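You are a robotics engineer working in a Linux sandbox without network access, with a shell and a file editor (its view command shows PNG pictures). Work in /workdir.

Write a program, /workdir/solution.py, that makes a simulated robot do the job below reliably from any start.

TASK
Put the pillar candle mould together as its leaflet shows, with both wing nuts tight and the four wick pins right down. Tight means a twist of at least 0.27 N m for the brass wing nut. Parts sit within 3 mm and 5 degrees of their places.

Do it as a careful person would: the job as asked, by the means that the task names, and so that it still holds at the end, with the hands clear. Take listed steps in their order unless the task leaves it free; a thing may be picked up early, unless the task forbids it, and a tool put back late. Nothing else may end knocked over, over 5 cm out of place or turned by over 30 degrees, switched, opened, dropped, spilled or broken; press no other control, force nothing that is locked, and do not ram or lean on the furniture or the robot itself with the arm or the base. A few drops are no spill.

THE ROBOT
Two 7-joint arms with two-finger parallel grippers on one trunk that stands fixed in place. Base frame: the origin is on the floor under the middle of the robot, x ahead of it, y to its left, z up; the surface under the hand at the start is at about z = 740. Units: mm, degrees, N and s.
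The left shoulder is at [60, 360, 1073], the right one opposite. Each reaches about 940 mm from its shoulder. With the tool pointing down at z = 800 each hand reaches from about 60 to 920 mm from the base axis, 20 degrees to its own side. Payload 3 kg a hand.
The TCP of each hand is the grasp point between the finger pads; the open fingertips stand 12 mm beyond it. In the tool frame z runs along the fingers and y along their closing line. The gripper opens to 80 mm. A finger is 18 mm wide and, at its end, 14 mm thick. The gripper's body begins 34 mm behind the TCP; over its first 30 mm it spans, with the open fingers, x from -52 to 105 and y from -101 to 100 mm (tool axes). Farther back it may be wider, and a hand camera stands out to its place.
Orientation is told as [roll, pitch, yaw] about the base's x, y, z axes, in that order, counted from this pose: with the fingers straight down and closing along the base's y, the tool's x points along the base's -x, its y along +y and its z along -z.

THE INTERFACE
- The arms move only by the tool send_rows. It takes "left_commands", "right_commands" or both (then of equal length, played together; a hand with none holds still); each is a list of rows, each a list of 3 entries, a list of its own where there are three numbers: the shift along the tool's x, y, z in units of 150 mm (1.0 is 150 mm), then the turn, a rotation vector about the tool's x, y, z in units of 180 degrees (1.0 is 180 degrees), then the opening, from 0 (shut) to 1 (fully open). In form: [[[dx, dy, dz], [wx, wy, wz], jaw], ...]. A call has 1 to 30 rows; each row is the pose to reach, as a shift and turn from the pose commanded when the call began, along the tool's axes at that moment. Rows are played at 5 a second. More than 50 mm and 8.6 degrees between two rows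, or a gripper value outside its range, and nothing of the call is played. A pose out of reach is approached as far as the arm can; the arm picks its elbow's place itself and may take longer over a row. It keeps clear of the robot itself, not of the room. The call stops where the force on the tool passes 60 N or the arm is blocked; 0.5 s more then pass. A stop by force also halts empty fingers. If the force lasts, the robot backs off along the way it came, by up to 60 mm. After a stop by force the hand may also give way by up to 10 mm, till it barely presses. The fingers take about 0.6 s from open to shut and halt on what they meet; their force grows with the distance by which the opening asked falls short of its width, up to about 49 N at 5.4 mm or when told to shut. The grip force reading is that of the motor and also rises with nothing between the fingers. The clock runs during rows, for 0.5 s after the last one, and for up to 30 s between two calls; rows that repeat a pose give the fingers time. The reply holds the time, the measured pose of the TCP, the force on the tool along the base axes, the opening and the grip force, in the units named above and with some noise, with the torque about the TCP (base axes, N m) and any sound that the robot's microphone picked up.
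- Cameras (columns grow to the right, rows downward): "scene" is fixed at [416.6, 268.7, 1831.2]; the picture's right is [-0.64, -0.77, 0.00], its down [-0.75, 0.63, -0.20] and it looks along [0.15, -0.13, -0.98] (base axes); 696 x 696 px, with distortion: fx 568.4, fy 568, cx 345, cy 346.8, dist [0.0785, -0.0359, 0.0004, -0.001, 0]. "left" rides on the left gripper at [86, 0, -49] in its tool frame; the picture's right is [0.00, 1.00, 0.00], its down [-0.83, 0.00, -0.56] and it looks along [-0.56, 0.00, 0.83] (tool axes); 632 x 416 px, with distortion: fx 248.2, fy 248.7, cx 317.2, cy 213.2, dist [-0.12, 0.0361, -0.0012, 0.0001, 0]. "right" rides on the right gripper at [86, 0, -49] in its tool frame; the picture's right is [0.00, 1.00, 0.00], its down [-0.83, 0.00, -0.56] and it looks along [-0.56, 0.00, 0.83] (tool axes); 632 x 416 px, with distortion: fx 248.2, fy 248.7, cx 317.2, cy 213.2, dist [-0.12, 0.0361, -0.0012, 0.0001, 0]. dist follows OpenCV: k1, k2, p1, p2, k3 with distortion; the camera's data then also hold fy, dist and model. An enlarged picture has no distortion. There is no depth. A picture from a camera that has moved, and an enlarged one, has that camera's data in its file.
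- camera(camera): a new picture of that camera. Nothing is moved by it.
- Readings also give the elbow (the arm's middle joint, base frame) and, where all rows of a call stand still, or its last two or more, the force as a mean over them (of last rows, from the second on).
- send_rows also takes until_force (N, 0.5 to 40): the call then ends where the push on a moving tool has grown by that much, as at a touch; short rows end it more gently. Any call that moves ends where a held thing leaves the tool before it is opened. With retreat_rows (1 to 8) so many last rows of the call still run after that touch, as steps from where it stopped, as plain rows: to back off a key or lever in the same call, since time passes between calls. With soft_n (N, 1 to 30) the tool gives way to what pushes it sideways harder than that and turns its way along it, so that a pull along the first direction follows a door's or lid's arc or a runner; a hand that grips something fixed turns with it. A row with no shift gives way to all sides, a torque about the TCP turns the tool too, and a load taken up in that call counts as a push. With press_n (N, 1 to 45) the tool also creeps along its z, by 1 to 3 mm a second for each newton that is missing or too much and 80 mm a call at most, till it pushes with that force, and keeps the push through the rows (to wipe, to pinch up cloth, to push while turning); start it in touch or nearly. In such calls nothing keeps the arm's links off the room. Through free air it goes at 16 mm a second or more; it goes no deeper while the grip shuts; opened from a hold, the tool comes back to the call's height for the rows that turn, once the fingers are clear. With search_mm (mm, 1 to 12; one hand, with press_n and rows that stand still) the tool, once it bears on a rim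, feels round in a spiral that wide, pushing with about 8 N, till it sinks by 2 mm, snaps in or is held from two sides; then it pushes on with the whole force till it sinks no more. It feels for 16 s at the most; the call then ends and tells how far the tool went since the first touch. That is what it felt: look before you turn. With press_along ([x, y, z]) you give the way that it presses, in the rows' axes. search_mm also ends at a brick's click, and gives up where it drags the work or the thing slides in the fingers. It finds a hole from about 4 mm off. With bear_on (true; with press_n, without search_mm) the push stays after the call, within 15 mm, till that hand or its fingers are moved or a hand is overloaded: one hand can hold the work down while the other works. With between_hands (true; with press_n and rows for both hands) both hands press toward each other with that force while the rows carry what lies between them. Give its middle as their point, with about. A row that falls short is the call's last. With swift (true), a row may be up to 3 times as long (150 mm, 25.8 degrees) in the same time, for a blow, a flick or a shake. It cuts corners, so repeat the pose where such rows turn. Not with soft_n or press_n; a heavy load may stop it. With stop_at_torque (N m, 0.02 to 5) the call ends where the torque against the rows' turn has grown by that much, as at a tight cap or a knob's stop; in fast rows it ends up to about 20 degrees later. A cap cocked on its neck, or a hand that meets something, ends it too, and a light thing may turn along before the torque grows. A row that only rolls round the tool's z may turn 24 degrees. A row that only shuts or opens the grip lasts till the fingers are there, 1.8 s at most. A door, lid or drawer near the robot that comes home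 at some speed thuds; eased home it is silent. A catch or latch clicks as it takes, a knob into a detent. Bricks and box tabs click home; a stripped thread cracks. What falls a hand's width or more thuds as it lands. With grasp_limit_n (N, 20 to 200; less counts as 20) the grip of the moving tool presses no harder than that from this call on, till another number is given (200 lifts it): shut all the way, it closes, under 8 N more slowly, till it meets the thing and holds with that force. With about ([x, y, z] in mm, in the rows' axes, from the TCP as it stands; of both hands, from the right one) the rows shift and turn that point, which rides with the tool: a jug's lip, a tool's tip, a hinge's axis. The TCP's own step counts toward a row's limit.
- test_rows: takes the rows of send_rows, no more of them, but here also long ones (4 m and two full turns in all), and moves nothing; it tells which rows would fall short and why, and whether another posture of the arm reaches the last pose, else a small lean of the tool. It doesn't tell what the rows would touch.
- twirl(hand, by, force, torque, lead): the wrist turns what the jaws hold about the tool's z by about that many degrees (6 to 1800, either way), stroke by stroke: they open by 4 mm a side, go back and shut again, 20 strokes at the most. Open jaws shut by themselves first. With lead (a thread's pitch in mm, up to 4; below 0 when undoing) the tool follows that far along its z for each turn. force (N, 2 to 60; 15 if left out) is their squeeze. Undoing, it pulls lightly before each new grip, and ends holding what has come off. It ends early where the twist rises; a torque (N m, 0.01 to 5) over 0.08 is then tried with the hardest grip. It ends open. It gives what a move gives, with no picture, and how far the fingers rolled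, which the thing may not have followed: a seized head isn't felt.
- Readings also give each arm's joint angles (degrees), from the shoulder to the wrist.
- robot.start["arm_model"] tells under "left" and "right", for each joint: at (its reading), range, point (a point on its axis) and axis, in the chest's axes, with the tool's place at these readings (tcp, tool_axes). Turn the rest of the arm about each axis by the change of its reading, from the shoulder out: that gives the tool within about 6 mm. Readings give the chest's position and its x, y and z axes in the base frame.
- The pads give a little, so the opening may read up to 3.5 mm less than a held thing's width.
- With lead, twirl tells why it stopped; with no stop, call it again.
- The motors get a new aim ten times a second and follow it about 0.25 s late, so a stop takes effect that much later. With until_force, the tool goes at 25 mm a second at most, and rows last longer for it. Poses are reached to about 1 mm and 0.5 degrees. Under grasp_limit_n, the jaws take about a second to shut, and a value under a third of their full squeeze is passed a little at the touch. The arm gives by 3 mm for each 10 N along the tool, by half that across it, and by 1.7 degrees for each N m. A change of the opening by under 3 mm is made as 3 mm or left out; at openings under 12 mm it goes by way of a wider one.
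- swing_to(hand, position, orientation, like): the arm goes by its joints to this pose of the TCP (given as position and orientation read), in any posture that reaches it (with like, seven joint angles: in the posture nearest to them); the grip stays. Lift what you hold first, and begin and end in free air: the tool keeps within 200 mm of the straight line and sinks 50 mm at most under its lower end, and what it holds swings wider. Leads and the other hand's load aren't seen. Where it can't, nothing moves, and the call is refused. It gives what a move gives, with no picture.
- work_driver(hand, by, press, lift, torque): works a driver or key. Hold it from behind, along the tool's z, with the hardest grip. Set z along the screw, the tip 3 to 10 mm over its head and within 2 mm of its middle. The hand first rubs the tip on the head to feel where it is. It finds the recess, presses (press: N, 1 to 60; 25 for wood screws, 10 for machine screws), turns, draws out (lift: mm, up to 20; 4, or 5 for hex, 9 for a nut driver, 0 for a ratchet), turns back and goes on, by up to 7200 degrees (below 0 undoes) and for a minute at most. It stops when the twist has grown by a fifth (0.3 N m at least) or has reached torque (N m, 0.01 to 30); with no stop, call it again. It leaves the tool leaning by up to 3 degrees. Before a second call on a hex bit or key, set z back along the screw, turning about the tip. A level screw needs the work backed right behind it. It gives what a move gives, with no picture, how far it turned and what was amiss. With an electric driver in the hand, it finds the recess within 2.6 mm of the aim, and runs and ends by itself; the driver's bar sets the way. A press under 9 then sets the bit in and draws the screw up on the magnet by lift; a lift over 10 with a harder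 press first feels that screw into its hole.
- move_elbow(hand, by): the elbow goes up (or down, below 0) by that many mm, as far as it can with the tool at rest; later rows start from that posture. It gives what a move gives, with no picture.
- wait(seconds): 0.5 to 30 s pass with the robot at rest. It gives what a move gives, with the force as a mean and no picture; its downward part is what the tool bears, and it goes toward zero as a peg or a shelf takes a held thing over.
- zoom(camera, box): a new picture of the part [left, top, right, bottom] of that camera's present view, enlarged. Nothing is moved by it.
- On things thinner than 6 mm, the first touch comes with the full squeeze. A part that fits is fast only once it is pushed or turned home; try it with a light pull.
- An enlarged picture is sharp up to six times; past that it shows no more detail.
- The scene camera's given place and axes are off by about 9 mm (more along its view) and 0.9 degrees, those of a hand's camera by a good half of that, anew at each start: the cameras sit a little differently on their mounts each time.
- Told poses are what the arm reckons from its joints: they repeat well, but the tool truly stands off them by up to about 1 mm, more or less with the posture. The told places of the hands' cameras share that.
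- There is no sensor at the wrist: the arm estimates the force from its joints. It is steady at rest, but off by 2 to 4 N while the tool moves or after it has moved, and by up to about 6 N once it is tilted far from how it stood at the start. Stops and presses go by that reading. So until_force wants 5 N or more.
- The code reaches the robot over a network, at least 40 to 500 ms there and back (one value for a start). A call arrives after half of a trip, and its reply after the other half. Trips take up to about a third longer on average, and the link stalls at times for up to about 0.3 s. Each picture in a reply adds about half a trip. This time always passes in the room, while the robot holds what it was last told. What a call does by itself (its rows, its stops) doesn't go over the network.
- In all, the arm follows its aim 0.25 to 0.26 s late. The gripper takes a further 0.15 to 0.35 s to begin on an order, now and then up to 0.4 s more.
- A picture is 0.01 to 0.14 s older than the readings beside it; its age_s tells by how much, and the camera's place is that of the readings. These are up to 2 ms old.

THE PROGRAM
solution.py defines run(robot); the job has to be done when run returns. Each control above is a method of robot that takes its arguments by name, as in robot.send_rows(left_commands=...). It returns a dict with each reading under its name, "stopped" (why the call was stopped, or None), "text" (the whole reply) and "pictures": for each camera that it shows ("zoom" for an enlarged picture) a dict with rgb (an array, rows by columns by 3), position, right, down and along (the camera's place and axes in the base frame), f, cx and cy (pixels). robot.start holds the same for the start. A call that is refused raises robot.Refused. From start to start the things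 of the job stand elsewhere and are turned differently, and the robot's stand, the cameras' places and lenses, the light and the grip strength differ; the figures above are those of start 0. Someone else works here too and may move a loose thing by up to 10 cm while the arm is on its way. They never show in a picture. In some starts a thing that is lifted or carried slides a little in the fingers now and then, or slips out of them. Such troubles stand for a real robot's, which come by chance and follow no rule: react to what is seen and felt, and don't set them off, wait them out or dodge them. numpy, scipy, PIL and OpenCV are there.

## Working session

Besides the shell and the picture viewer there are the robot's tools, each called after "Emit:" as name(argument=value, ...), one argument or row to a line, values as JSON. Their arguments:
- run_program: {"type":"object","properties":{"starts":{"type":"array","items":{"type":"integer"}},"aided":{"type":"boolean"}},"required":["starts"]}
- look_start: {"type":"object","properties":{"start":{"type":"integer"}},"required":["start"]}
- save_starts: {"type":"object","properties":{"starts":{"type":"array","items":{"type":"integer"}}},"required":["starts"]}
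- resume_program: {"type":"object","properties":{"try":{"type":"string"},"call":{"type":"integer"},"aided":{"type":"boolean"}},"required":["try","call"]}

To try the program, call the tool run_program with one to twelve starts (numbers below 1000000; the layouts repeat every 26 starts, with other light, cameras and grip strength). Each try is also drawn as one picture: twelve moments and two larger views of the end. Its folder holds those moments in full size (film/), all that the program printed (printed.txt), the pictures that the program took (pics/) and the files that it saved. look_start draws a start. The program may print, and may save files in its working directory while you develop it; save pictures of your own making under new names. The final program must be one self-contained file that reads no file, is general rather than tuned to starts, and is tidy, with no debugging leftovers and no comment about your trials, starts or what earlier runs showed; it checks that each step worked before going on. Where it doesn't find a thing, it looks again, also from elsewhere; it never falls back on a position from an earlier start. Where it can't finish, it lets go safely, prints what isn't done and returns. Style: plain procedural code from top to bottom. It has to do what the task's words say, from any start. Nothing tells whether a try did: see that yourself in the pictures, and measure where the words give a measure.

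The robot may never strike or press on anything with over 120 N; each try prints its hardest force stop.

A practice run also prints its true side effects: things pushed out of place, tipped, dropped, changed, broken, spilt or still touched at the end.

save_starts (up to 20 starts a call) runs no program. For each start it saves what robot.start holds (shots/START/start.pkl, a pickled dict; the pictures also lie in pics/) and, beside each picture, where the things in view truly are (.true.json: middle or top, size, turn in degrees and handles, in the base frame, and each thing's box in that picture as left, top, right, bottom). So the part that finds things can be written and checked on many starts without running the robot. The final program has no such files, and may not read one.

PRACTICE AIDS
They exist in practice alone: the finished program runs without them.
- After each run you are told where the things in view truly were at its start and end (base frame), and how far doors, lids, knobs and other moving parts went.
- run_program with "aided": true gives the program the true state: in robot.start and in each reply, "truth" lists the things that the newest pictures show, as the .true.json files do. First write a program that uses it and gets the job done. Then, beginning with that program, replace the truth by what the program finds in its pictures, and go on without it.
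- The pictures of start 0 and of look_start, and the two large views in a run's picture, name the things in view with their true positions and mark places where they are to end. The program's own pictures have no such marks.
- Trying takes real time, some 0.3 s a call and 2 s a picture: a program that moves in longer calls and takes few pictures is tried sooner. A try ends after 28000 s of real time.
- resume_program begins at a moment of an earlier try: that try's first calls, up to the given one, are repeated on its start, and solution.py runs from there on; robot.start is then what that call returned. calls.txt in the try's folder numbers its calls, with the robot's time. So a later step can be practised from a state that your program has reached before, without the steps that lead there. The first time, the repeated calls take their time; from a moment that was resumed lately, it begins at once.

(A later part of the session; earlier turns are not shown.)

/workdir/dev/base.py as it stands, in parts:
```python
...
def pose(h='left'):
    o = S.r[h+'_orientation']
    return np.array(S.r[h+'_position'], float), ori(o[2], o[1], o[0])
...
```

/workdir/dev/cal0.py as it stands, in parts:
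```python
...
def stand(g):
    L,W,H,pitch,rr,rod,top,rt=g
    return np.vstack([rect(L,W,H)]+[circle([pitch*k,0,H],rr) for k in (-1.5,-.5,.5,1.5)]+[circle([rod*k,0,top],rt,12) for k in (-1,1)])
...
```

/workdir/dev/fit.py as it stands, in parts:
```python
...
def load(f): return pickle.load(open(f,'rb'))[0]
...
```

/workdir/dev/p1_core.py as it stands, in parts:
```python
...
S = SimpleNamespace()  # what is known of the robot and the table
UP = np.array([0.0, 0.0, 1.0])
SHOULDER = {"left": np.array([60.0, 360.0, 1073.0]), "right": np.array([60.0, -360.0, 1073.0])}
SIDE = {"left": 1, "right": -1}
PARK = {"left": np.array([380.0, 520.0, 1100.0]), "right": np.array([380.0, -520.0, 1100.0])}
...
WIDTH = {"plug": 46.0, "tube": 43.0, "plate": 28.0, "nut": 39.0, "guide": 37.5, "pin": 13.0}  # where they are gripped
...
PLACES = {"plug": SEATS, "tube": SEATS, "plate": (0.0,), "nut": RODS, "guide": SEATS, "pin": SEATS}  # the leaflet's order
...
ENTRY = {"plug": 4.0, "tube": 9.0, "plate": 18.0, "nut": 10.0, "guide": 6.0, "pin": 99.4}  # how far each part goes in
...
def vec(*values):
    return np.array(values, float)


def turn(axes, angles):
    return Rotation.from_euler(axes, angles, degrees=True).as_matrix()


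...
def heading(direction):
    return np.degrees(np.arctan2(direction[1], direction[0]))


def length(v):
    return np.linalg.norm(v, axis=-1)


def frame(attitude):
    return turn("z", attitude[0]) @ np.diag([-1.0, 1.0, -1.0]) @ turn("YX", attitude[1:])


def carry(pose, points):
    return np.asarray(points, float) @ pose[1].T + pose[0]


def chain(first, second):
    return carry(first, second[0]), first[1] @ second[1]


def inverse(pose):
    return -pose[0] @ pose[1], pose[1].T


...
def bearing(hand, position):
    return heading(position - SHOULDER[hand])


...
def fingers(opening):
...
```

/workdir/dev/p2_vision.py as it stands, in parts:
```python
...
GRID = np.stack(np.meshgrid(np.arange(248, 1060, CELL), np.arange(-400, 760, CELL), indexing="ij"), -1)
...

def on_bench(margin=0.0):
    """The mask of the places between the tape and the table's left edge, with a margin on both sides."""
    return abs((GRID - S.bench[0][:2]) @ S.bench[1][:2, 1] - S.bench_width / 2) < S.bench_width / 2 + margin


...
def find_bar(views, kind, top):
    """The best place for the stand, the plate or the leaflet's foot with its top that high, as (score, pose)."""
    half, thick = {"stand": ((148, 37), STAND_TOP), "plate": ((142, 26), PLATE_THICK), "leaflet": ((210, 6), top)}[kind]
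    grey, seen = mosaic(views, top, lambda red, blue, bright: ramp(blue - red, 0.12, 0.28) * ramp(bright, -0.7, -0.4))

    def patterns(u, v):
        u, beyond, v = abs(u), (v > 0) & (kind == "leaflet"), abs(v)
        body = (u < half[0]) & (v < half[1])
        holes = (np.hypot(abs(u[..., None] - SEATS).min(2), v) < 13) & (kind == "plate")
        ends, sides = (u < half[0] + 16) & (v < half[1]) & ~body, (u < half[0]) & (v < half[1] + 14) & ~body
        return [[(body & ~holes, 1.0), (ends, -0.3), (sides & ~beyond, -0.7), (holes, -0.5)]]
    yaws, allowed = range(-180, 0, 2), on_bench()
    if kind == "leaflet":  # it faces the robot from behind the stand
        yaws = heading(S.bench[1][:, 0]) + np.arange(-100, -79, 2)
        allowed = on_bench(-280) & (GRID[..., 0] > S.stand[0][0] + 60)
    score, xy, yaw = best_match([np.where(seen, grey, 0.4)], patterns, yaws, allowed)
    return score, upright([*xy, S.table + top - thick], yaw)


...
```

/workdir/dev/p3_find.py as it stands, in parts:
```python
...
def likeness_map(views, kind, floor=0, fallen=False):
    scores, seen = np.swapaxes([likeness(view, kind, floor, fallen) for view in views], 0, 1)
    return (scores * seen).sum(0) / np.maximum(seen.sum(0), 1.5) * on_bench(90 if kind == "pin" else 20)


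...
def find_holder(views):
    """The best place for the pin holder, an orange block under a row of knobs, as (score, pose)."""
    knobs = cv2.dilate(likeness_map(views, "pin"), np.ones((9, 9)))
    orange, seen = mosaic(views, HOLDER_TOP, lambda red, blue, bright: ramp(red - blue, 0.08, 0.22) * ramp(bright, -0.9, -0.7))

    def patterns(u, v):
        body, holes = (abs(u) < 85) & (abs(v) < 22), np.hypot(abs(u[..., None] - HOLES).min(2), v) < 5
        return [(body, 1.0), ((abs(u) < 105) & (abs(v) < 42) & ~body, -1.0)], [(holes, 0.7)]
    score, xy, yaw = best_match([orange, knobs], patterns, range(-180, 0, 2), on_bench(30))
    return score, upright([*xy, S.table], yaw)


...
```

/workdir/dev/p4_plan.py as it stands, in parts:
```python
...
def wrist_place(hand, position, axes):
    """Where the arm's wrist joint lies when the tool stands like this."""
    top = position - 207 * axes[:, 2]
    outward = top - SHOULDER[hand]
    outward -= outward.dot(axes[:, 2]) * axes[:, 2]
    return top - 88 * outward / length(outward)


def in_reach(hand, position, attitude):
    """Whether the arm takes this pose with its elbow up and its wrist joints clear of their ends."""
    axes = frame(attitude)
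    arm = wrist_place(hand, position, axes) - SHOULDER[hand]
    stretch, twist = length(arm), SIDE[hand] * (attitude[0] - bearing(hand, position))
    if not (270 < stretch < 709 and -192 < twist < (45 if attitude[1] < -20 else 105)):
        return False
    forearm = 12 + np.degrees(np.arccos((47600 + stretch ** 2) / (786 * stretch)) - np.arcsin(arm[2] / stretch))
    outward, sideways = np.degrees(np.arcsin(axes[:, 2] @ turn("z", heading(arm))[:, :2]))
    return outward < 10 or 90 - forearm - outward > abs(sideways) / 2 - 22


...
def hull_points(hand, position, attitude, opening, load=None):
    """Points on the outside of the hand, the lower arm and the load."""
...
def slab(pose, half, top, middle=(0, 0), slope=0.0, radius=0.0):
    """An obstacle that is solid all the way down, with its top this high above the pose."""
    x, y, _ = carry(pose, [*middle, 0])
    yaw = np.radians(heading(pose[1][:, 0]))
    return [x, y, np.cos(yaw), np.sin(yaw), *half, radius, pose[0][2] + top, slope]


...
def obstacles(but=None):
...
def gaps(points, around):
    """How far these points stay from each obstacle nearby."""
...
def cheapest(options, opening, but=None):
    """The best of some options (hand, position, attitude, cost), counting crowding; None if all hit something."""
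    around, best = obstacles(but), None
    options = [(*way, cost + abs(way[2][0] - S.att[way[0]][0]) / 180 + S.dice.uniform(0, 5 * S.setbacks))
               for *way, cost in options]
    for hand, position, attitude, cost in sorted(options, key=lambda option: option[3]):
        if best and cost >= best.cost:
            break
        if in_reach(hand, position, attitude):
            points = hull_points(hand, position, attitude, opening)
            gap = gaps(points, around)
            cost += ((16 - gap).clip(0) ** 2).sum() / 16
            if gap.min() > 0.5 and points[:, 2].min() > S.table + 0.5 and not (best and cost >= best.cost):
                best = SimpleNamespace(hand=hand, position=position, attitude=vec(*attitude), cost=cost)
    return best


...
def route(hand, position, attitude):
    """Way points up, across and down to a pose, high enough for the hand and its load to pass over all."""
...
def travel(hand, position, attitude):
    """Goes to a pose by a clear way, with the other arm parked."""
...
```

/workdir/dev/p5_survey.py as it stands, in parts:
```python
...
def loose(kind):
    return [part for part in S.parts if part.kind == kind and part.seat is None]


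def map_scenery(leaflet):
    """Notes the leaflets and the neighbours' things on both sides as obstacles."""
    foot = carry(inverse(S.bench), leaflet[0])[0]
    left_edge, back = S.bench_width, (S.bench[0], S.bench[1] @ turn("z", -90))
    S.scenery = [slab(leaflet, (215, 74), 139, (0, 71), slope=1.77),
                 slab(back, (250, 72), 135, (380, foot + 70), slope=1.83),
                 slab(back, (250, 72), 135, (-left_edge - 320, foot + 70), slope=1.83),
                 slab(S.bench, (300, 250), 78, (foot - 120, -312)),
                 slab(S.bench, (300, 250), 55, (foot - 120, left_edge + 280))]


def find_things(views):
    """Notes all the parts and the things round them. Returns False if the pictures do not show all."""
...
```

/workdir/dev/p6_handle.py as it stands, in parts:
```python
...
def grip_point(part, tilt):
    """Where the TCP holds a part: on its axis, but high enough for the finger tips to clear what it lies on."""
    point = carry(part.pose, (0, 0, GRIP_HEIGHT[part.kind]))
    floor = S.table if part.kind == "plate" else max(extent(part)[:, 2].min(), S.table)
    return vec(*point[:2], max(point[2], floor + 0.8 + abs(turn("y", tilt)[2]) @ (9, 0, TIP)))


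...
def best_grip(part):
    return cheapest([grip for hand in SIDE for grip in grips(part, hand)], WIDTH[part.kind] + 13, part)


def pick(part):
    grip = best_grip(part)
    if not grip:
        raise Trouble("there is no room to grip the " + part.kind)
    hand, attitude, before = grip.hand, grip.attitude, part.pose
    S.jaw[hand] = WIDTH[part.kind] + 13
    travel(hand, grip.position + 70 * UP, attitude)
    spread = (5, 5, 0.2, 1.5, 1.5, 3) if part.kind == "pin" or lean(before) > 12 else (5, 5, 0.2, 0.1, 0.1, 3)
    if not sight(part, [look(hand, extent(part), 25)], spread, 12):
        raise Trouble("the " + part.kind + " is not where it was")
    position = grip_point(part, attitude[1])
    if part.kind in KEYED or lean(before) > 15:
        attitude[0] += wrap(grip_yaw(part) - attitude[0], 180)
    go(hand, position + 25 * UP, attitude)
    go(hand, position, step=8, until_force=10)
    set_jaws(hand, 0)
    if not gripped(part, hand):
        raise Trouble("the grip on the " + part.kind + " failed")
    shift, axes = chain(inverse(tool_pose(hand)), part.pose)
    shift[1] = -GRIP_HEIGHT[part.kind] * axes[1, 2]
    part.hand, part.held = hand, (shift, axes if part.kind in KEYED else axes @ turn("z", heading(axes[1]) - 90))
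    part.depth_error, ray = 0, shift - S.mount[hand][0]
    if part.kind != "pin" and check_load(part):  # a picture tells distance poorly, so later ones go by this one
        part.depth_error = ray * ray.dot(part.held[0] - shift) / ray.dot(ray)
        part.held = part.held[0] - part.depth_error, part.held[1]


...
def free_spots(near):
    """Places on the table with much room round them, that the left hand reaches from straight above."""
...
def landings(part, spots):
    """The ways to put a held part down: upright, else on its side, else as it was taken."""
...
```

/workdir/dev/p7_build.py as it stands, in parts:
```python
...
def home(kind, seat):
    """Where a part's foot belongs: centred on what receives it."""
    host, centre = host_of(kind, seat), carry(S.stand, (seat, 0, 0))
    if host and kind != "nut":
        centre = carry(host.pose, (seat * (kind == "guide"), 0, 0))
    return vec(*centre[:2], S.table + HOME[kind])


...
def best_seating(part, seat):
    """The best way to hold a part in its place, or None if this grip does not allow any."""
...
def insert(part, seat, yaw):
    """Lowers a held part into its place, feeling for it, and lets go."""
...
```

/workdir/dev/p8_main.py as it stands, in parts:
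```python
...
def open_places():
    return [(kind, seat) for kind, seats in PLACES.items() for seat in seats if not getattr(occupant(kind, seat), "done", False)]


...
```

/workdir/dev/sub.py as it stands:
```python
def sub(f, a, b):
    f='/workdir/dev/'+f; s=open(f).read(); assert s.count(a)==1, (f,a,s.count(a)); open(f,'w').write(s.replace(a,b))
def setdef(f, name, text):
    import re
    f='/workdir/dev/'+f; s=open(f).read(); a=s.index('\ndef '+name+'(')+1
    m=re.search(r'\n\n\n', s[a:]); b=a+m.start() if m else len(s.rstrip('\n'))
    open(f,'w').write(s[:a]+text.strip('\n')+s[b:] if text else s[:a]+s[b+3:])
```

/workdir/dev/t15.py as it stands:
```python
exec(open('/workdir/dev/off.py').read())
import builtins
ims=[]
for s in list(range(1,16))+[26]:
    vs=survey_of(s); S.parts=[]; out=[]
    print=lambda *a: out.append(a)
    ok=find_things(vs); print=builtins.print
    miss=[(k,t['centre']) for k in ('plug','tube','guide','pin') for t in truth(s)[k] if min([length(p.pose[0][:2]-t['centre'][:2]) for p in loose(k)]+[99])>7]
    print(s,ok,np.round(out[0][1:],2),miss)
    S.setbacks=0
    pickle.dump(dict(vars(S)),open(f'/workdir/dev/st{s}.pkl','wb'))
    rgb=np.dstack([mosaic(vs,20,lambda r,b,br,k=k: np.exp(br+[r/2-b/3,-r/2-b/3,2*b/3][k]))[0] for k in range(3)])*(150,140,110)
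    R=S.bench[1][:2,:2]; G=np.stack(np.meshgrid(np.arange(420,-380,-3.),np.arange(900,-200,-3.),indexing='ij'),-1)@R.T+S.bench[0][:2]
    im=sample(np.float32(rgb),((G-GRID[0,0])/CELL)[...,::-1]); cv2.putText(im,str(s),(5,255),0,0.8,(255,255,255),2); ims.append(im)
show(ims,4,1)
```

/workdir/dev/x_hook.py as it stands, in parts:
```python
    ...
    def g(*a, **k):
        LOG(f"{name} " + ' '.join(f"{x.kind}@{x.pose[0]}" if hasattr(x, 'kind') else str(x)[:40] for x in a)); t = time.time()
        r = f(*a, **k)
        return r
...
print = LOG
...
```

View /workdir/dev/m.png

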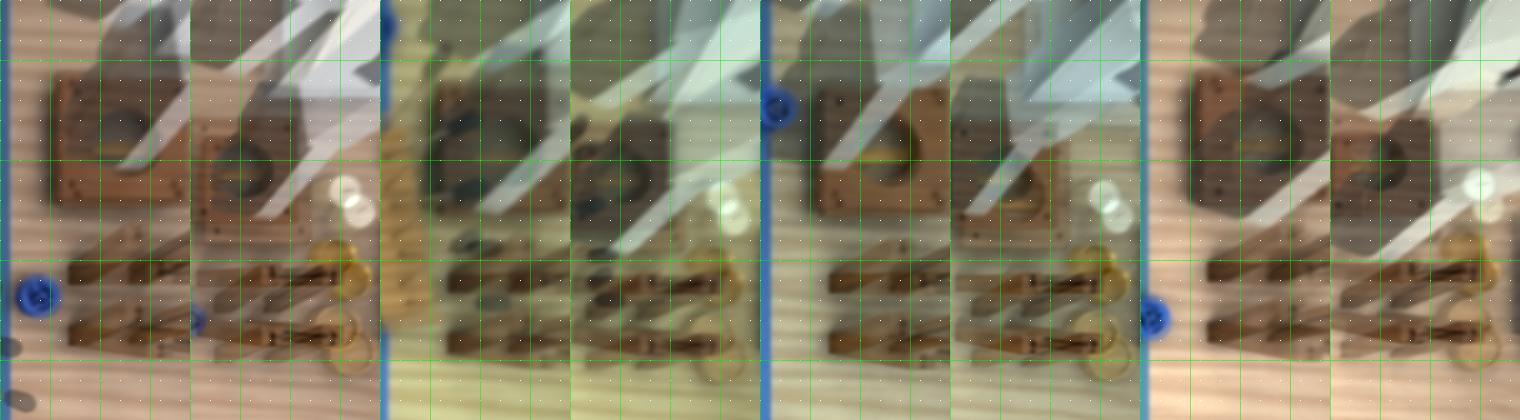

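```bash
cd /workdir/dev && python3 - <<'E'
from sub import *
setdef('p2_vision.py','on_bench','''
def on_bench(right=70, left=10):
    """The mask of the places between the tape and the table's left edge, with these margins beyond them."""
    across = (GRID - S.bench[0][:2]) @ S.bench[1][:2, 1]
    return (across > -right) & (across < S.bench_width + left)
''')
sub('p2_vision.py','on_bench(-280)','on_bench(-280, -280)')
sub('p3_find.py','on_bench(90 if kind == "pin" else 20)','on_bench(110)')
sub('p3_find.py','on_bench(30)','on_bench()')
setdef('p5_survey.py','map_scenery','''
def map_scenery(leaflet):
    """Notes the leaflet as an obstacle, and the neighbours' leaflets and things on both sides of it."""
    def area(near, far, right, left, top):
        return slab(S.bench, ((far - near) / 2, (left - right) / 2), top, (foot + (near + far) / 2, (left + right) / 2))
    foot, edge = carry(inverse(S.bench), leaflet[0])[0], S.bench_width
    facing = S.bench[0], S.bench[1] @ turn("z", -90)
    S.scenery = [slab(leaflet, (215, 74), 139, (0, 71), slope=1.77),
                 *(slab(facing, (250, 72), 135, (x, foot + 70), slope=1.83) for x in (380, -edge - 320)),
                 area(-165, 0, -230, -44, 28), area(-310, -185, -230, -63, 80), area(-340, 100, -600, -230, 125),
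                 area(-330, -160, edge + 50, edge + 500, 28), area(-160, 100, edge + 50, edge + 500, 60)]
''')
E
python3 t15.py | grep -v 'True.*\[\]'
cat > plan.py <<'E'
# offline dry run of the planner over the saved surveys
exec(open('/workdir/dev/off.py').read())
import sys,time
def check(hand,position,attitude):
    bad=''
    for p,a in route(hand,vec(*position),vec(*attitude)):
        st=length(wrist_place(hand,p,frame(a))-SHOULDER[hand])
        if st>718: bad=f' !{st:.0f}'
    S.at[hand],S.att[hand]=vec(*position),vec(*attitude)
    return bad
for s in [int(a) for a in sys.argv[1:]] or list(range(1,16))+[26]:
    for k,v in pickle.load(open(f'/workdir/dev/st{s}.pkl','rb')).items(): setattr(S,k,v)
    S.at={h:PARK[h].copy() for h in SIDE}; S.att={h:vec(0,0,0) for h in SIDE}; out=[]; t=time.time()
    for kind,seat in open_places():
        part=min(loose(kind),key=lambda c:getattr(best_grip(c),'cost',np.inf)); g=best_grip(part); note=''
        if kind!='nut':
          if not g: note='NOGRIP'
          else:
            S.jaw[g.hand]=WIDTH[kind]+13
            note=check(g.hand,hover(g),g.attitude); S.at[g.hand]=g.position
            part.hand,part.held=g.hand,chain(inverse((g.position,frame(g.attitude))),part.pose)
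            w=best_seating(part,seat)
            if not w:
                l=cheapest(landings(part,free_spots(part.pose[0])),WIDTH[kind]+11)
                note+=f' relay{l.position[:2].round()}c{l.cost:.0f}'+check(g.hand,l.position+12*UP,l.attitude) if l and kind not in('plate','pin') else ' NOSEAT'
            else:
                note+=check(g.hand,w.position+(ENTRY[kind]+12-20*(kind=='pin'))*UP,w.attitude)+(f' seat{w.cost:.0f}' if w.cost>12 else '')
            if note or g.cost>12: note=f'{g.hand[0]}{g.attitude[:2].round()}c{g.cost:.0f}'+note
            S.at['right'],S.att['right']=PARK['right'].copy(),vec(0,0,0)
        if note: out.append(f'{kind}{part.pose[0][:2].round()}{note}')
        part.held,part.seat,part.done=None,seat,True; part.pose=home(kind,seat),S.stand[1]
    print(s,'; '.join(out).replace('.','').replace('  ',' ').replace('[ ','['))
E
python3 - <<'E'
import sys; sys.path.insert(0,'/workdir/dev')
from sub import *
sub('p6_handle.py','''def pick(part):''','''def hover(grip):
    """The place above a grip from where the part is looked at, as high as the arm reaches."""
    heights = [height for height in (70, 55, 40) if stretch(grip.hand, grip.position + height * UP, grip.attitude) < FULL_STRETCH]
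    return grip.position + max(heights, default=30) * UP


def pick(part):''')
sub('p6_handle.py','travel(hand, grip.position + 70 * UP, attitude)','travel(hand, hover(grip), attitude)')
setdef('p4_plan.py','in_reach','''
def stretch(hand, position, attitude):
    return length(wrist_place(hand, position, frame(attitude)) - SHOULDER[hand])


def in_reach(hand, position, attitude):
    """Whether the arm takes this pose with its elbow up and its wrist joints clear of their ends."""
    axes = frame(attitude)
    arm = wrist_place(hand, position, axes) - SHOULDER[hand]
    span, twist = length(arm), SIDE[hand] * (attitude[0] - bearing(hand, position))
    if not (270 < span < FULL_STRETCH and -192 < twist < (45 if attitude[1] < -20 else 105)):
        return False
    forearm = 12 + np.degrees(np.arccos((47600 + span ** 2) / (786 * span)) - np.arcsin(arm[2] / span))
    outward, sideways = np.degrees(np.arcsin(axes[:, 2] @ turn("z", heading(arm))[:, :2]))
    return outward < 10 or 90 - forearm - outward > abs(sideways) / 2 - 22
''')
sub('p4_plan.py','''            cost += ((16 - gap).clip(0) ** 2).sum() / 16
''','''            cost += ((16 - gap).clip(0) ** 2).sum() / 16 + max(stretch(hand, position, attitude) - FULL_STRETCH + 12, 0)
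''')
sub('p1_core.py','''SIDE = {''','''FULL_STRETCH = 716.0  # from shoulder to wrist
SIDE = {''')
E
time python3 plan.py
```

```text
1 plug[911 385]l[-33 -30]c19 relay[460 480]c0; plate[757 113]l[-178  5]c11 seat27; guide[460 220]l[-184  0]c0 seat13; guide[519 -145]l[-163  0]c0 seat13; guide[760 -241]r[85 0]c60 relay[480 -20]c0; guide[855 -198]r[27 -10]c65 relay[480 20]c0
2 plug[375 458]l[72 10]c5 seat12; plate[749 189]l[-178  10]c13 seat30; guide[486 -124]l[-174  0]c0 seat13; guide[629 -54]l[-131  0]c0 seat12; guide[768 -11]l[-3 -10]c6 seat16; guide[565 63]l[-5 -20]c6 seat19; pin[861 -97]r[3 -20]c66
3 plug[783 289]l[-41  0]c3 seat13; tube[923 385]l[-3 -30]c7 relay[640 440]c0; plate[797 105]l[-180  10]c11 seat30; guide[482 69]l[-210  0]c0 seat13; guide[494  2]l[-125  0]c0 seat12; guide[587 110]l[-10  0]c3 seat13; guide[753 -84]l[12 -20]c7 seat19
4 plug[844 271]l[-72 -20]c20 seat21; plate[797 73]l[-188  5]c10 seat27; guide[455 -126]l[-186  0]c0 seat13; guide[565  3]l[-30  0]c1 seat13; guide[774 -168]r[30 0]c60 relay[500 -100]c0; guide[846 -195]r[7 -10]c65 relay[500 -20]c0; pin[736 -267]r[3 0]c60
5 plug[396 386]l[-61 10]c5 seat12; plug[722 507]l[-142  30]c21 relay[460 40]c0; plate[709 325]l[-180  10]c12 seat30; guide[333 118]l[-177  0]c0 seat13; guide[507 121]l[-23  0]c1 seat13; guide[827  5]l[-160  40]c18 relay[460 160]c0; guide[601 64]l[-64 10]c19 seat16
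6 plug[375 264]l[-102  10]c5 seat12; plug[871 440]l[-119  20]c8 seat17; plate[777 49]l[4 0]c4 seat25; guide[690 -82]l[-0 0]c0 seat13; guide[597 -134]l[-68  0]c0 seat12; guide[525 -41]l[-106  0]c0 seat12; guide[897 -221]r[164 30]c83 relay[460 40]c0; pin[767 -218]r[-4 0]c60
7 tube[915 371]l[-44 -40]c13 relay[720 400]c0; plate[777 85]l[-184  10]c12 seat30; guide[497 -136]l[-184  0]c0 seat13; guide[422 -38]l[-123  0]c0 seat12; guide[544 -54]l[-106  0]c0 seat12; guide[592 -164]l[-130  0]c1 seat12; pin[665 -154]l[-65  0]c2 !719; pin[763 -226]l[-45 -48]c20
8 plug[811 475]l[-46 10]c6 seat13; tube[907 448]l[-9 -30]c7 relay[720 440]c0; plate[829 149]l[-178  15]c13 NOSEAT; guide[525 -2]l[-183  0]c0 seat13; guide[595 -35]l[-101  0]c0 seat12; guide[808 -46]l[-63 -30]c43 relay[540 20]c0; guide[892 -174]r[8 -20]c101 relay[540  0]c0; pin[819 -142]l[-28 -48]c16
9 plug[583 454]l[-45  0]c1 seat12; plate[777 61]l[-174  15]c13 NOSEAT; guide[441 -187]l[-170  0]c0 seat13; guide[557 -107]l[-118  0]c0 seat12; guide[558 -14]l[-192  0]c0 seat13; guide[783 -256]r[63 0]c60 relay[500 140]c0; pin[829 -149]r[0 -10]c65
10 plug[578 410]l[1 0]c0 seat13; plug[929 413]NOGRIP; plate[805 113]l[0 0]c11 seat25; guide[735 -87]l[-8 -10]c9 seat16; guide[807 -82]l[-186  30]c52 relay[520  0]c0; guide[852 -180]r[8 -10]c65 relay[520  0]c0; guide[605 -244]r[97 20]c69 relay[520  0]c0
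11 plug[570 230]l[1 0]c0 seat13; plug[830 410]l[-131  10]c18 seat13; plate[845 213]l[2 -5]c10 seat27; guide[553 -126]l[0 0]c0 seat13; guide[746  9]l[-92  0]c12 seat12; guide[836 -134]r[1 -10]c65 relay[480 80]c0; guide[864 -31]r[207 30]c105 relay[540 40]c0
12 plug[878 632]NOGRIP; plate[765 309]l[-180  15]c12 NOSEAT; guide[488 191]l[-177  0]c0 seat13; guide[757 96]l[-106  0]c0 seat12; guide[577 104]l[-101  0]c0 seat12; guide[511 285]l[-124  0]c0 seat12
13 plug[664 306]l[-130  0]c1 seat13; plate[725 117]l[-180  0]c5 seat25; guide[430 -138]l[-178  0]c0 seat13; guide[526 -72]l[-18  0]c1 seat13; guide[611 -256]l[-53 -20]c6 seat19; guide[807 -175]r[-11  0]c60 relay[480 -100]c0; pin[706 -102]l[-31  0]c2 !718
14 plug[507 388]l[-31  0]c1 seat12; tube[952 447]NOGRIP; plate[789 177]l[-184  10]c12 seat30; guide[479 126]l[-184  0]c0 seat13; guide[564 -149]l[-120  0]c0 seat12; guide[563 93]l[-23  0]c1 seat13; guide[669 -22]l[-47  0]c1 seat12
15 plug[938 418]NOGRIP; plate[793 173]l[-4 0]c4 seat25; guide[489 39]l[-2 0]c0 seat13; guide[419 204]l[-68  0]c0 seat12; guide[588 -158]l[-29  0]c0 seat13; guide[888 -139]NOGRIP
26 plug[701 506]l[38 0]c1 seat12; tube[908 489]l[4 -30]c7 relay[720 400]c0; plate[801 85]l[-184  15]c13 NOSEAT; guide[461 64]l[-181  0]c0 seat13; guide[551 116]l[-41  0]c0 seat13; guide[586 219]l[-20  0]c0 seat13; guide[834 -112]r[3 -10]c65 relay[500 100]c0
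real	0m46.234s
user	0m46.337s
sys	0m0.044s
```

```bash
cd /workdir/dev && cat > t17.py <<'E'
exec(open('/workdir/dev/off.py').read())
for s,kind,xy in ((10,'plug',(934,414)),(12,'plug',(880,636)),(14,'tube',(951,448)),(15,'plug',(941,421)),(15,'guide',(889,-137)),(11,'guide',(864,-30)),(8,'guide',(893,-173))):
    for k,v in pickle.load(open(f'/workdir/dev/st{s}.pkl','rb')).items(): setattr(S,k,v)
    part=min(loose(kind),key=lambda p:length(p.pose[0][:2]-xy)); part.pose[0][:2]=xy
    order=list(PLACES); S.parts=[p for p in S.parts if p is part or order.index(p.kind)>order.index(kind)]
    around=obstacles(part); res=[]
    for hand in SIDE:
      if length(part.pose[0]-SHOULDER[hand])>965: continue
      for short in (0,8):
        for tw in range(-208,119,4):
          for tilt in range(-50,53,2):
            yaw=bearing(hand,part.pose[0])+SIDE[hand]*tw; att=(yaw,tilt,0)
            p=grip_point(part,tilt)+short*np.sign(tilt)*turn('z',yaw)[:,0]
            st=stretch(hand,p,att)
            if st>722: continue
            pts=hull_points(hand,p,att,WIDTH[kind]+13); g=gaps(pts,around)
            if pts[:,2].min()<S.table+0.5: continue
            near=around[length(around[:, :2] - pts[0, :2]) < 420 + around[:, 4:6].max(1)]
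            res.append((min(g.min(),719-st),hand[0],short,tw,tilt,round(float(g.min()),1),round(st,1),near[g.argmin(),:2].round().tolist()))
    print(s,kind,xy)
    for short in (0,8):
      for sg in (1,-1):
        r=sorted([r for r in res if r[2]==short and r[4]*sg>=0],key=lambda r:-r[0])[:1]
        print('   ',[tuple(map(lambda x: float(x) if isinstance(x,np.floating) else x,x[1:])) for x in r])
E
time python3 t17.py
```

```text
10 plug (934, 414)
    [('l', 0, -208, 44, 2.0, 709.6, [706.0, 446.0])]
    [('l', 0, -20, -30, -11.6, 720.8, [934.0, 132.0])]
    [('l', 8, -208, 40, 7.0, 706.2, [934.0, 132.0])]
    [('l', 8, -28, -30, 1.4, 718.1, [934.0, 132.0])]
12 plug (880, 636)
    [('l', 0, -208, 28, -3.8, 718.2, [900.0, 327.0])]
    [('l', 0, -28, -28, -3.8, 718.2, [900.0, 327.0])]
    [('l', 8, -204, 26, -3.9, 712.4, [900.0, 327.0])]
    [('l', 8, -24, -26, -3.9, 712.4, [900.0, 327.0])]
14 tube (951, 448)
    [('l', 0, -204, 52, 5.7, 715.7, [932.0, 157.0])]
    [('l', 0, -24, -50, 5.3, 716.5, [932.0, 157.0])]
    [('l', 8, -204, 52, 10.4, 708.8, [910.0, 801.0])]
    [('l', 8, -24, -50, 10.5, 709.5, [910.0, 801.0])]
15 plug (941, 421)
    [('l', 0, -208, 52, -9.1, 712.2, [918.0, 136.0])]
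    []
    [('l', 8, -208, 46, -5.4, 708.4, [918.0, 136.0])]
    [('l', 8, -20, -30, -25.3, 720.4, [918.0, 136.0])]
15 guide (889, -137)
    [('r', 0, -196, 22, 0.8, 716.5, [745.0, -143.0])]
    [('r', 0, -12, -22, -0.1, 715.5, [807.0, -132.0])]
    [('r', 8, -196, 20, 2.7, 713.3, [807.0, -132.0])]
    [('r', 8, -12, -18, 1.7, 716.9, [807.0, -132.0])]
11 guide (864, -30)
    [('r', 0, -208, 40, 4.1, 710.0, [762.0, -56.0])]
    [('r', 0, -16, -28, 0.1, 719.1, [693.0, -67.0])]
    [('r', 8, -208, 32, 4.4, 711.9, [762.0, -56.0])]
    [('r', 8, -16, -26, 3.6, 715.1, [693.0, -67.0])]
8 guide (893, -173)
    [('r', 0, -184, 20, 3.3, 715.9, [757.0, -131.0])]
    [('r', 0, 4, -20, 2.2, 715.9, [819.0, -142.0])]
    [('r', 8, -180, 18, 3.1, 712.6, [819.0, -142.0])]
    [('r', 8, 0, -16, 2.5, 717.5, [819.0, -142.0])]
real	0m6.692s
user	0m6.812s
sys	0m0.052s
```

```bash
cd /workdir/dev && cat > t18.py <<'E'
exec(open('/workdir/dev/off.py').read())
for s,kind,xy in ((10,'plug',(934,414)),(12,'plug',(880,636)),(15,'plug',(941,421)),(15,'guide',(889,-137))):
    for k,v in pickle.load(open(f'/workdir/dev/st{s}.pkl','rb')).items(): setattr(S,k,v)
    part=min(loose(kind),key=lambda p:length(p.pose[0][:2]-xy)); part.pose[0][:2]=xy
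    order=list(PLACES); S.parts=[p for p in S.parts if p is part or order.index(p.kind)>order.index(kind)]
    around=obstacles(part); hand='left' if kind=='plug' else 'right'
    print(s,kind,xy, 'leaflet frame', ((np.array(xy)-around[0,:2])@np.array([[around[0,2],-around[0,3]],[around[0,3],around[0,2]]])+(0,71)).round())
    for opening,rolls in ((WIDTH[kind]+10,(0,)),(WIDTH[kind]+10,(-6,6)),(WIDTH[kind]+10,(-12,12)),(0,range(-36,37,6))):
      res=[]
      for tw in range(-204,116,6):
          for tilt in range(-45,53,3):
           for roll in rolls:
            b=bearing(hand,part.pose[0]); yaw=b+SIDE[hand]*tw; att=(yaw,tilt,roll)
            tips=carry((np.zeros(3),frame(att)),np.vstack(fingers(opening)[1::2])); low=tips[tips[:,2].argmin()]
            if opening: p=vec(*xy,S.table+0.8-low[2])+8*np.sign(tilt)*turn('z',yaw)[:,0]
            else: p=vec(*xy,S.table+16-low[2])-10*turn('z',b)[:,0]
            st=stretch(hand,p,att)
            if st>722: continue
            pts=hull_points(hand,p,att,opening); g=gaps(pts,around)
            if pts[:,2].min()<S.table+0.5: continue
            near=around[length(around[:, :2] - pts[0, :2]) < 420 + around[:, 4:6].max(1)]
            res.append((min(g.min(),719-st),opening,tw,tilt,roll,round(float(g.min()),1),round(st,1),near[g.argmin(),:2].round().tolist()))
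      print('   ',[tuple(map(lambda x: float(x) if isinstance(x,np.floating) else x,x[1:])) for sg in (1,-1) for x in sorted([r for r in res if r[3]*sg>=0],key=lambda r:-r[0])[:1]])
E
time python3 t18.py
```

```text
10 plug (934, 414) leaflet frame [-281.   58.]
    [(56.0, -204, 39, 0, 1.0, 705.4, [934.0, 132.0]), (56.0, -30, -30, 0, 2.1, 720.1, [934.0, 132.0])]
    [(56.0, -204, 42, -6, 9.8, 707.2, [867.0, 781.0]), (56.0, -36, -30, -6, 4.7, 715.5, [934.0, 132.0])]
    [(56.0, -198, 42, -12, 8.8, 707.5, [867.0, 781.0]), (56.0, -42, -30, -12, 7.1, 710.6, [934.0, 132.0])]
    [(0, 66, 0, 36, 21.7, 701.2, [785.0, 395.0]), (0, 66, -3, 36, 20.7, 699.1, [785.0, 395.0])]
12 plug (880, 636) leaflet frame [-309.   94.]
    [(56.0, -204, 27, 0, -4.2, 711.4, [804.0, 591.0]), (56.0, -24, -27, 0, -4.2, 711.4, [804.0, 591.0])]
    [(56.0, -198, 27, -6, -1.3, 713.1, [900.0, 327.0]), (56.0, -18, -27, 6, -1.3, 713.1, [900.0, 327.0])]
    [(56.0, -192, 27, -12, 2.2, 713.8, [804.0, 591.0]), (56.0, -12, -27, 12, 2.2, 713.8, [804.0, 591.0])]
    [(0, 60, 3, 36, 5.9, 698.1, [900.0, 327.0]), (0, -114, -3, -24, 4.7, 713.6, [804.0, 591.0])]
15 plug (941, 421) leaflet frame [-286.   86.]
    [(56.0, -204, 45, 0, -12.6, 707.5, [918.0, 136.0]), (56.0, -18, -30, 0, -26.8, 720.2, [918.0, 136.0])]
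    [(56.0, -204, 48, -6, -2.2, 709.4, [918.0, 136.0]), (56.0, -30, -30, -6, -18.5, 719.3, [918.0, 136.0])]
    [(56.0, -198, 51, -12, -0.3, 707.6, [918.0, 136.0]), (56.0, -48, -30, -12, -1.5, 720.9, [918.0, 136.0])]
    [(0, -120, 3, -36, 10.0, 708.9, [814.0, 416.0]), (0, 54, -6, 36, 11.6, 709.6, [918.0, 136.0])]
15 guide (889, -137) leaflet frame [274.  49.]
    [(47.5, -192, 18, 0, -0.1, 717.7, [807.0, -132.0]), (47.5, -12, -18, 0, -0.1, 717.7, [807.0, -132.0])]
    [(47.5, -186, 21, 6, 1.9, 711.5, [745.0, -143.0]), (47.5, -6, -21, -6, 1.8, 711.5, [807.0, -132.0])]
    [(47.5, -180, 21, 12, 5.4, 710.5, [918.0, 136.0]), (47.5, -6, -21, -12, 0.8, 714.4, [807.0, -132.0])]
    [(0, -168, 18, 30, 12.6, 708.5, [807.0, -132.0]), (0, -120, -12, 30, 7.0, 711.1, [918.0, 136.0])]
real	0m20.923s
user	0m21.054s
sys	0m0.032s
```

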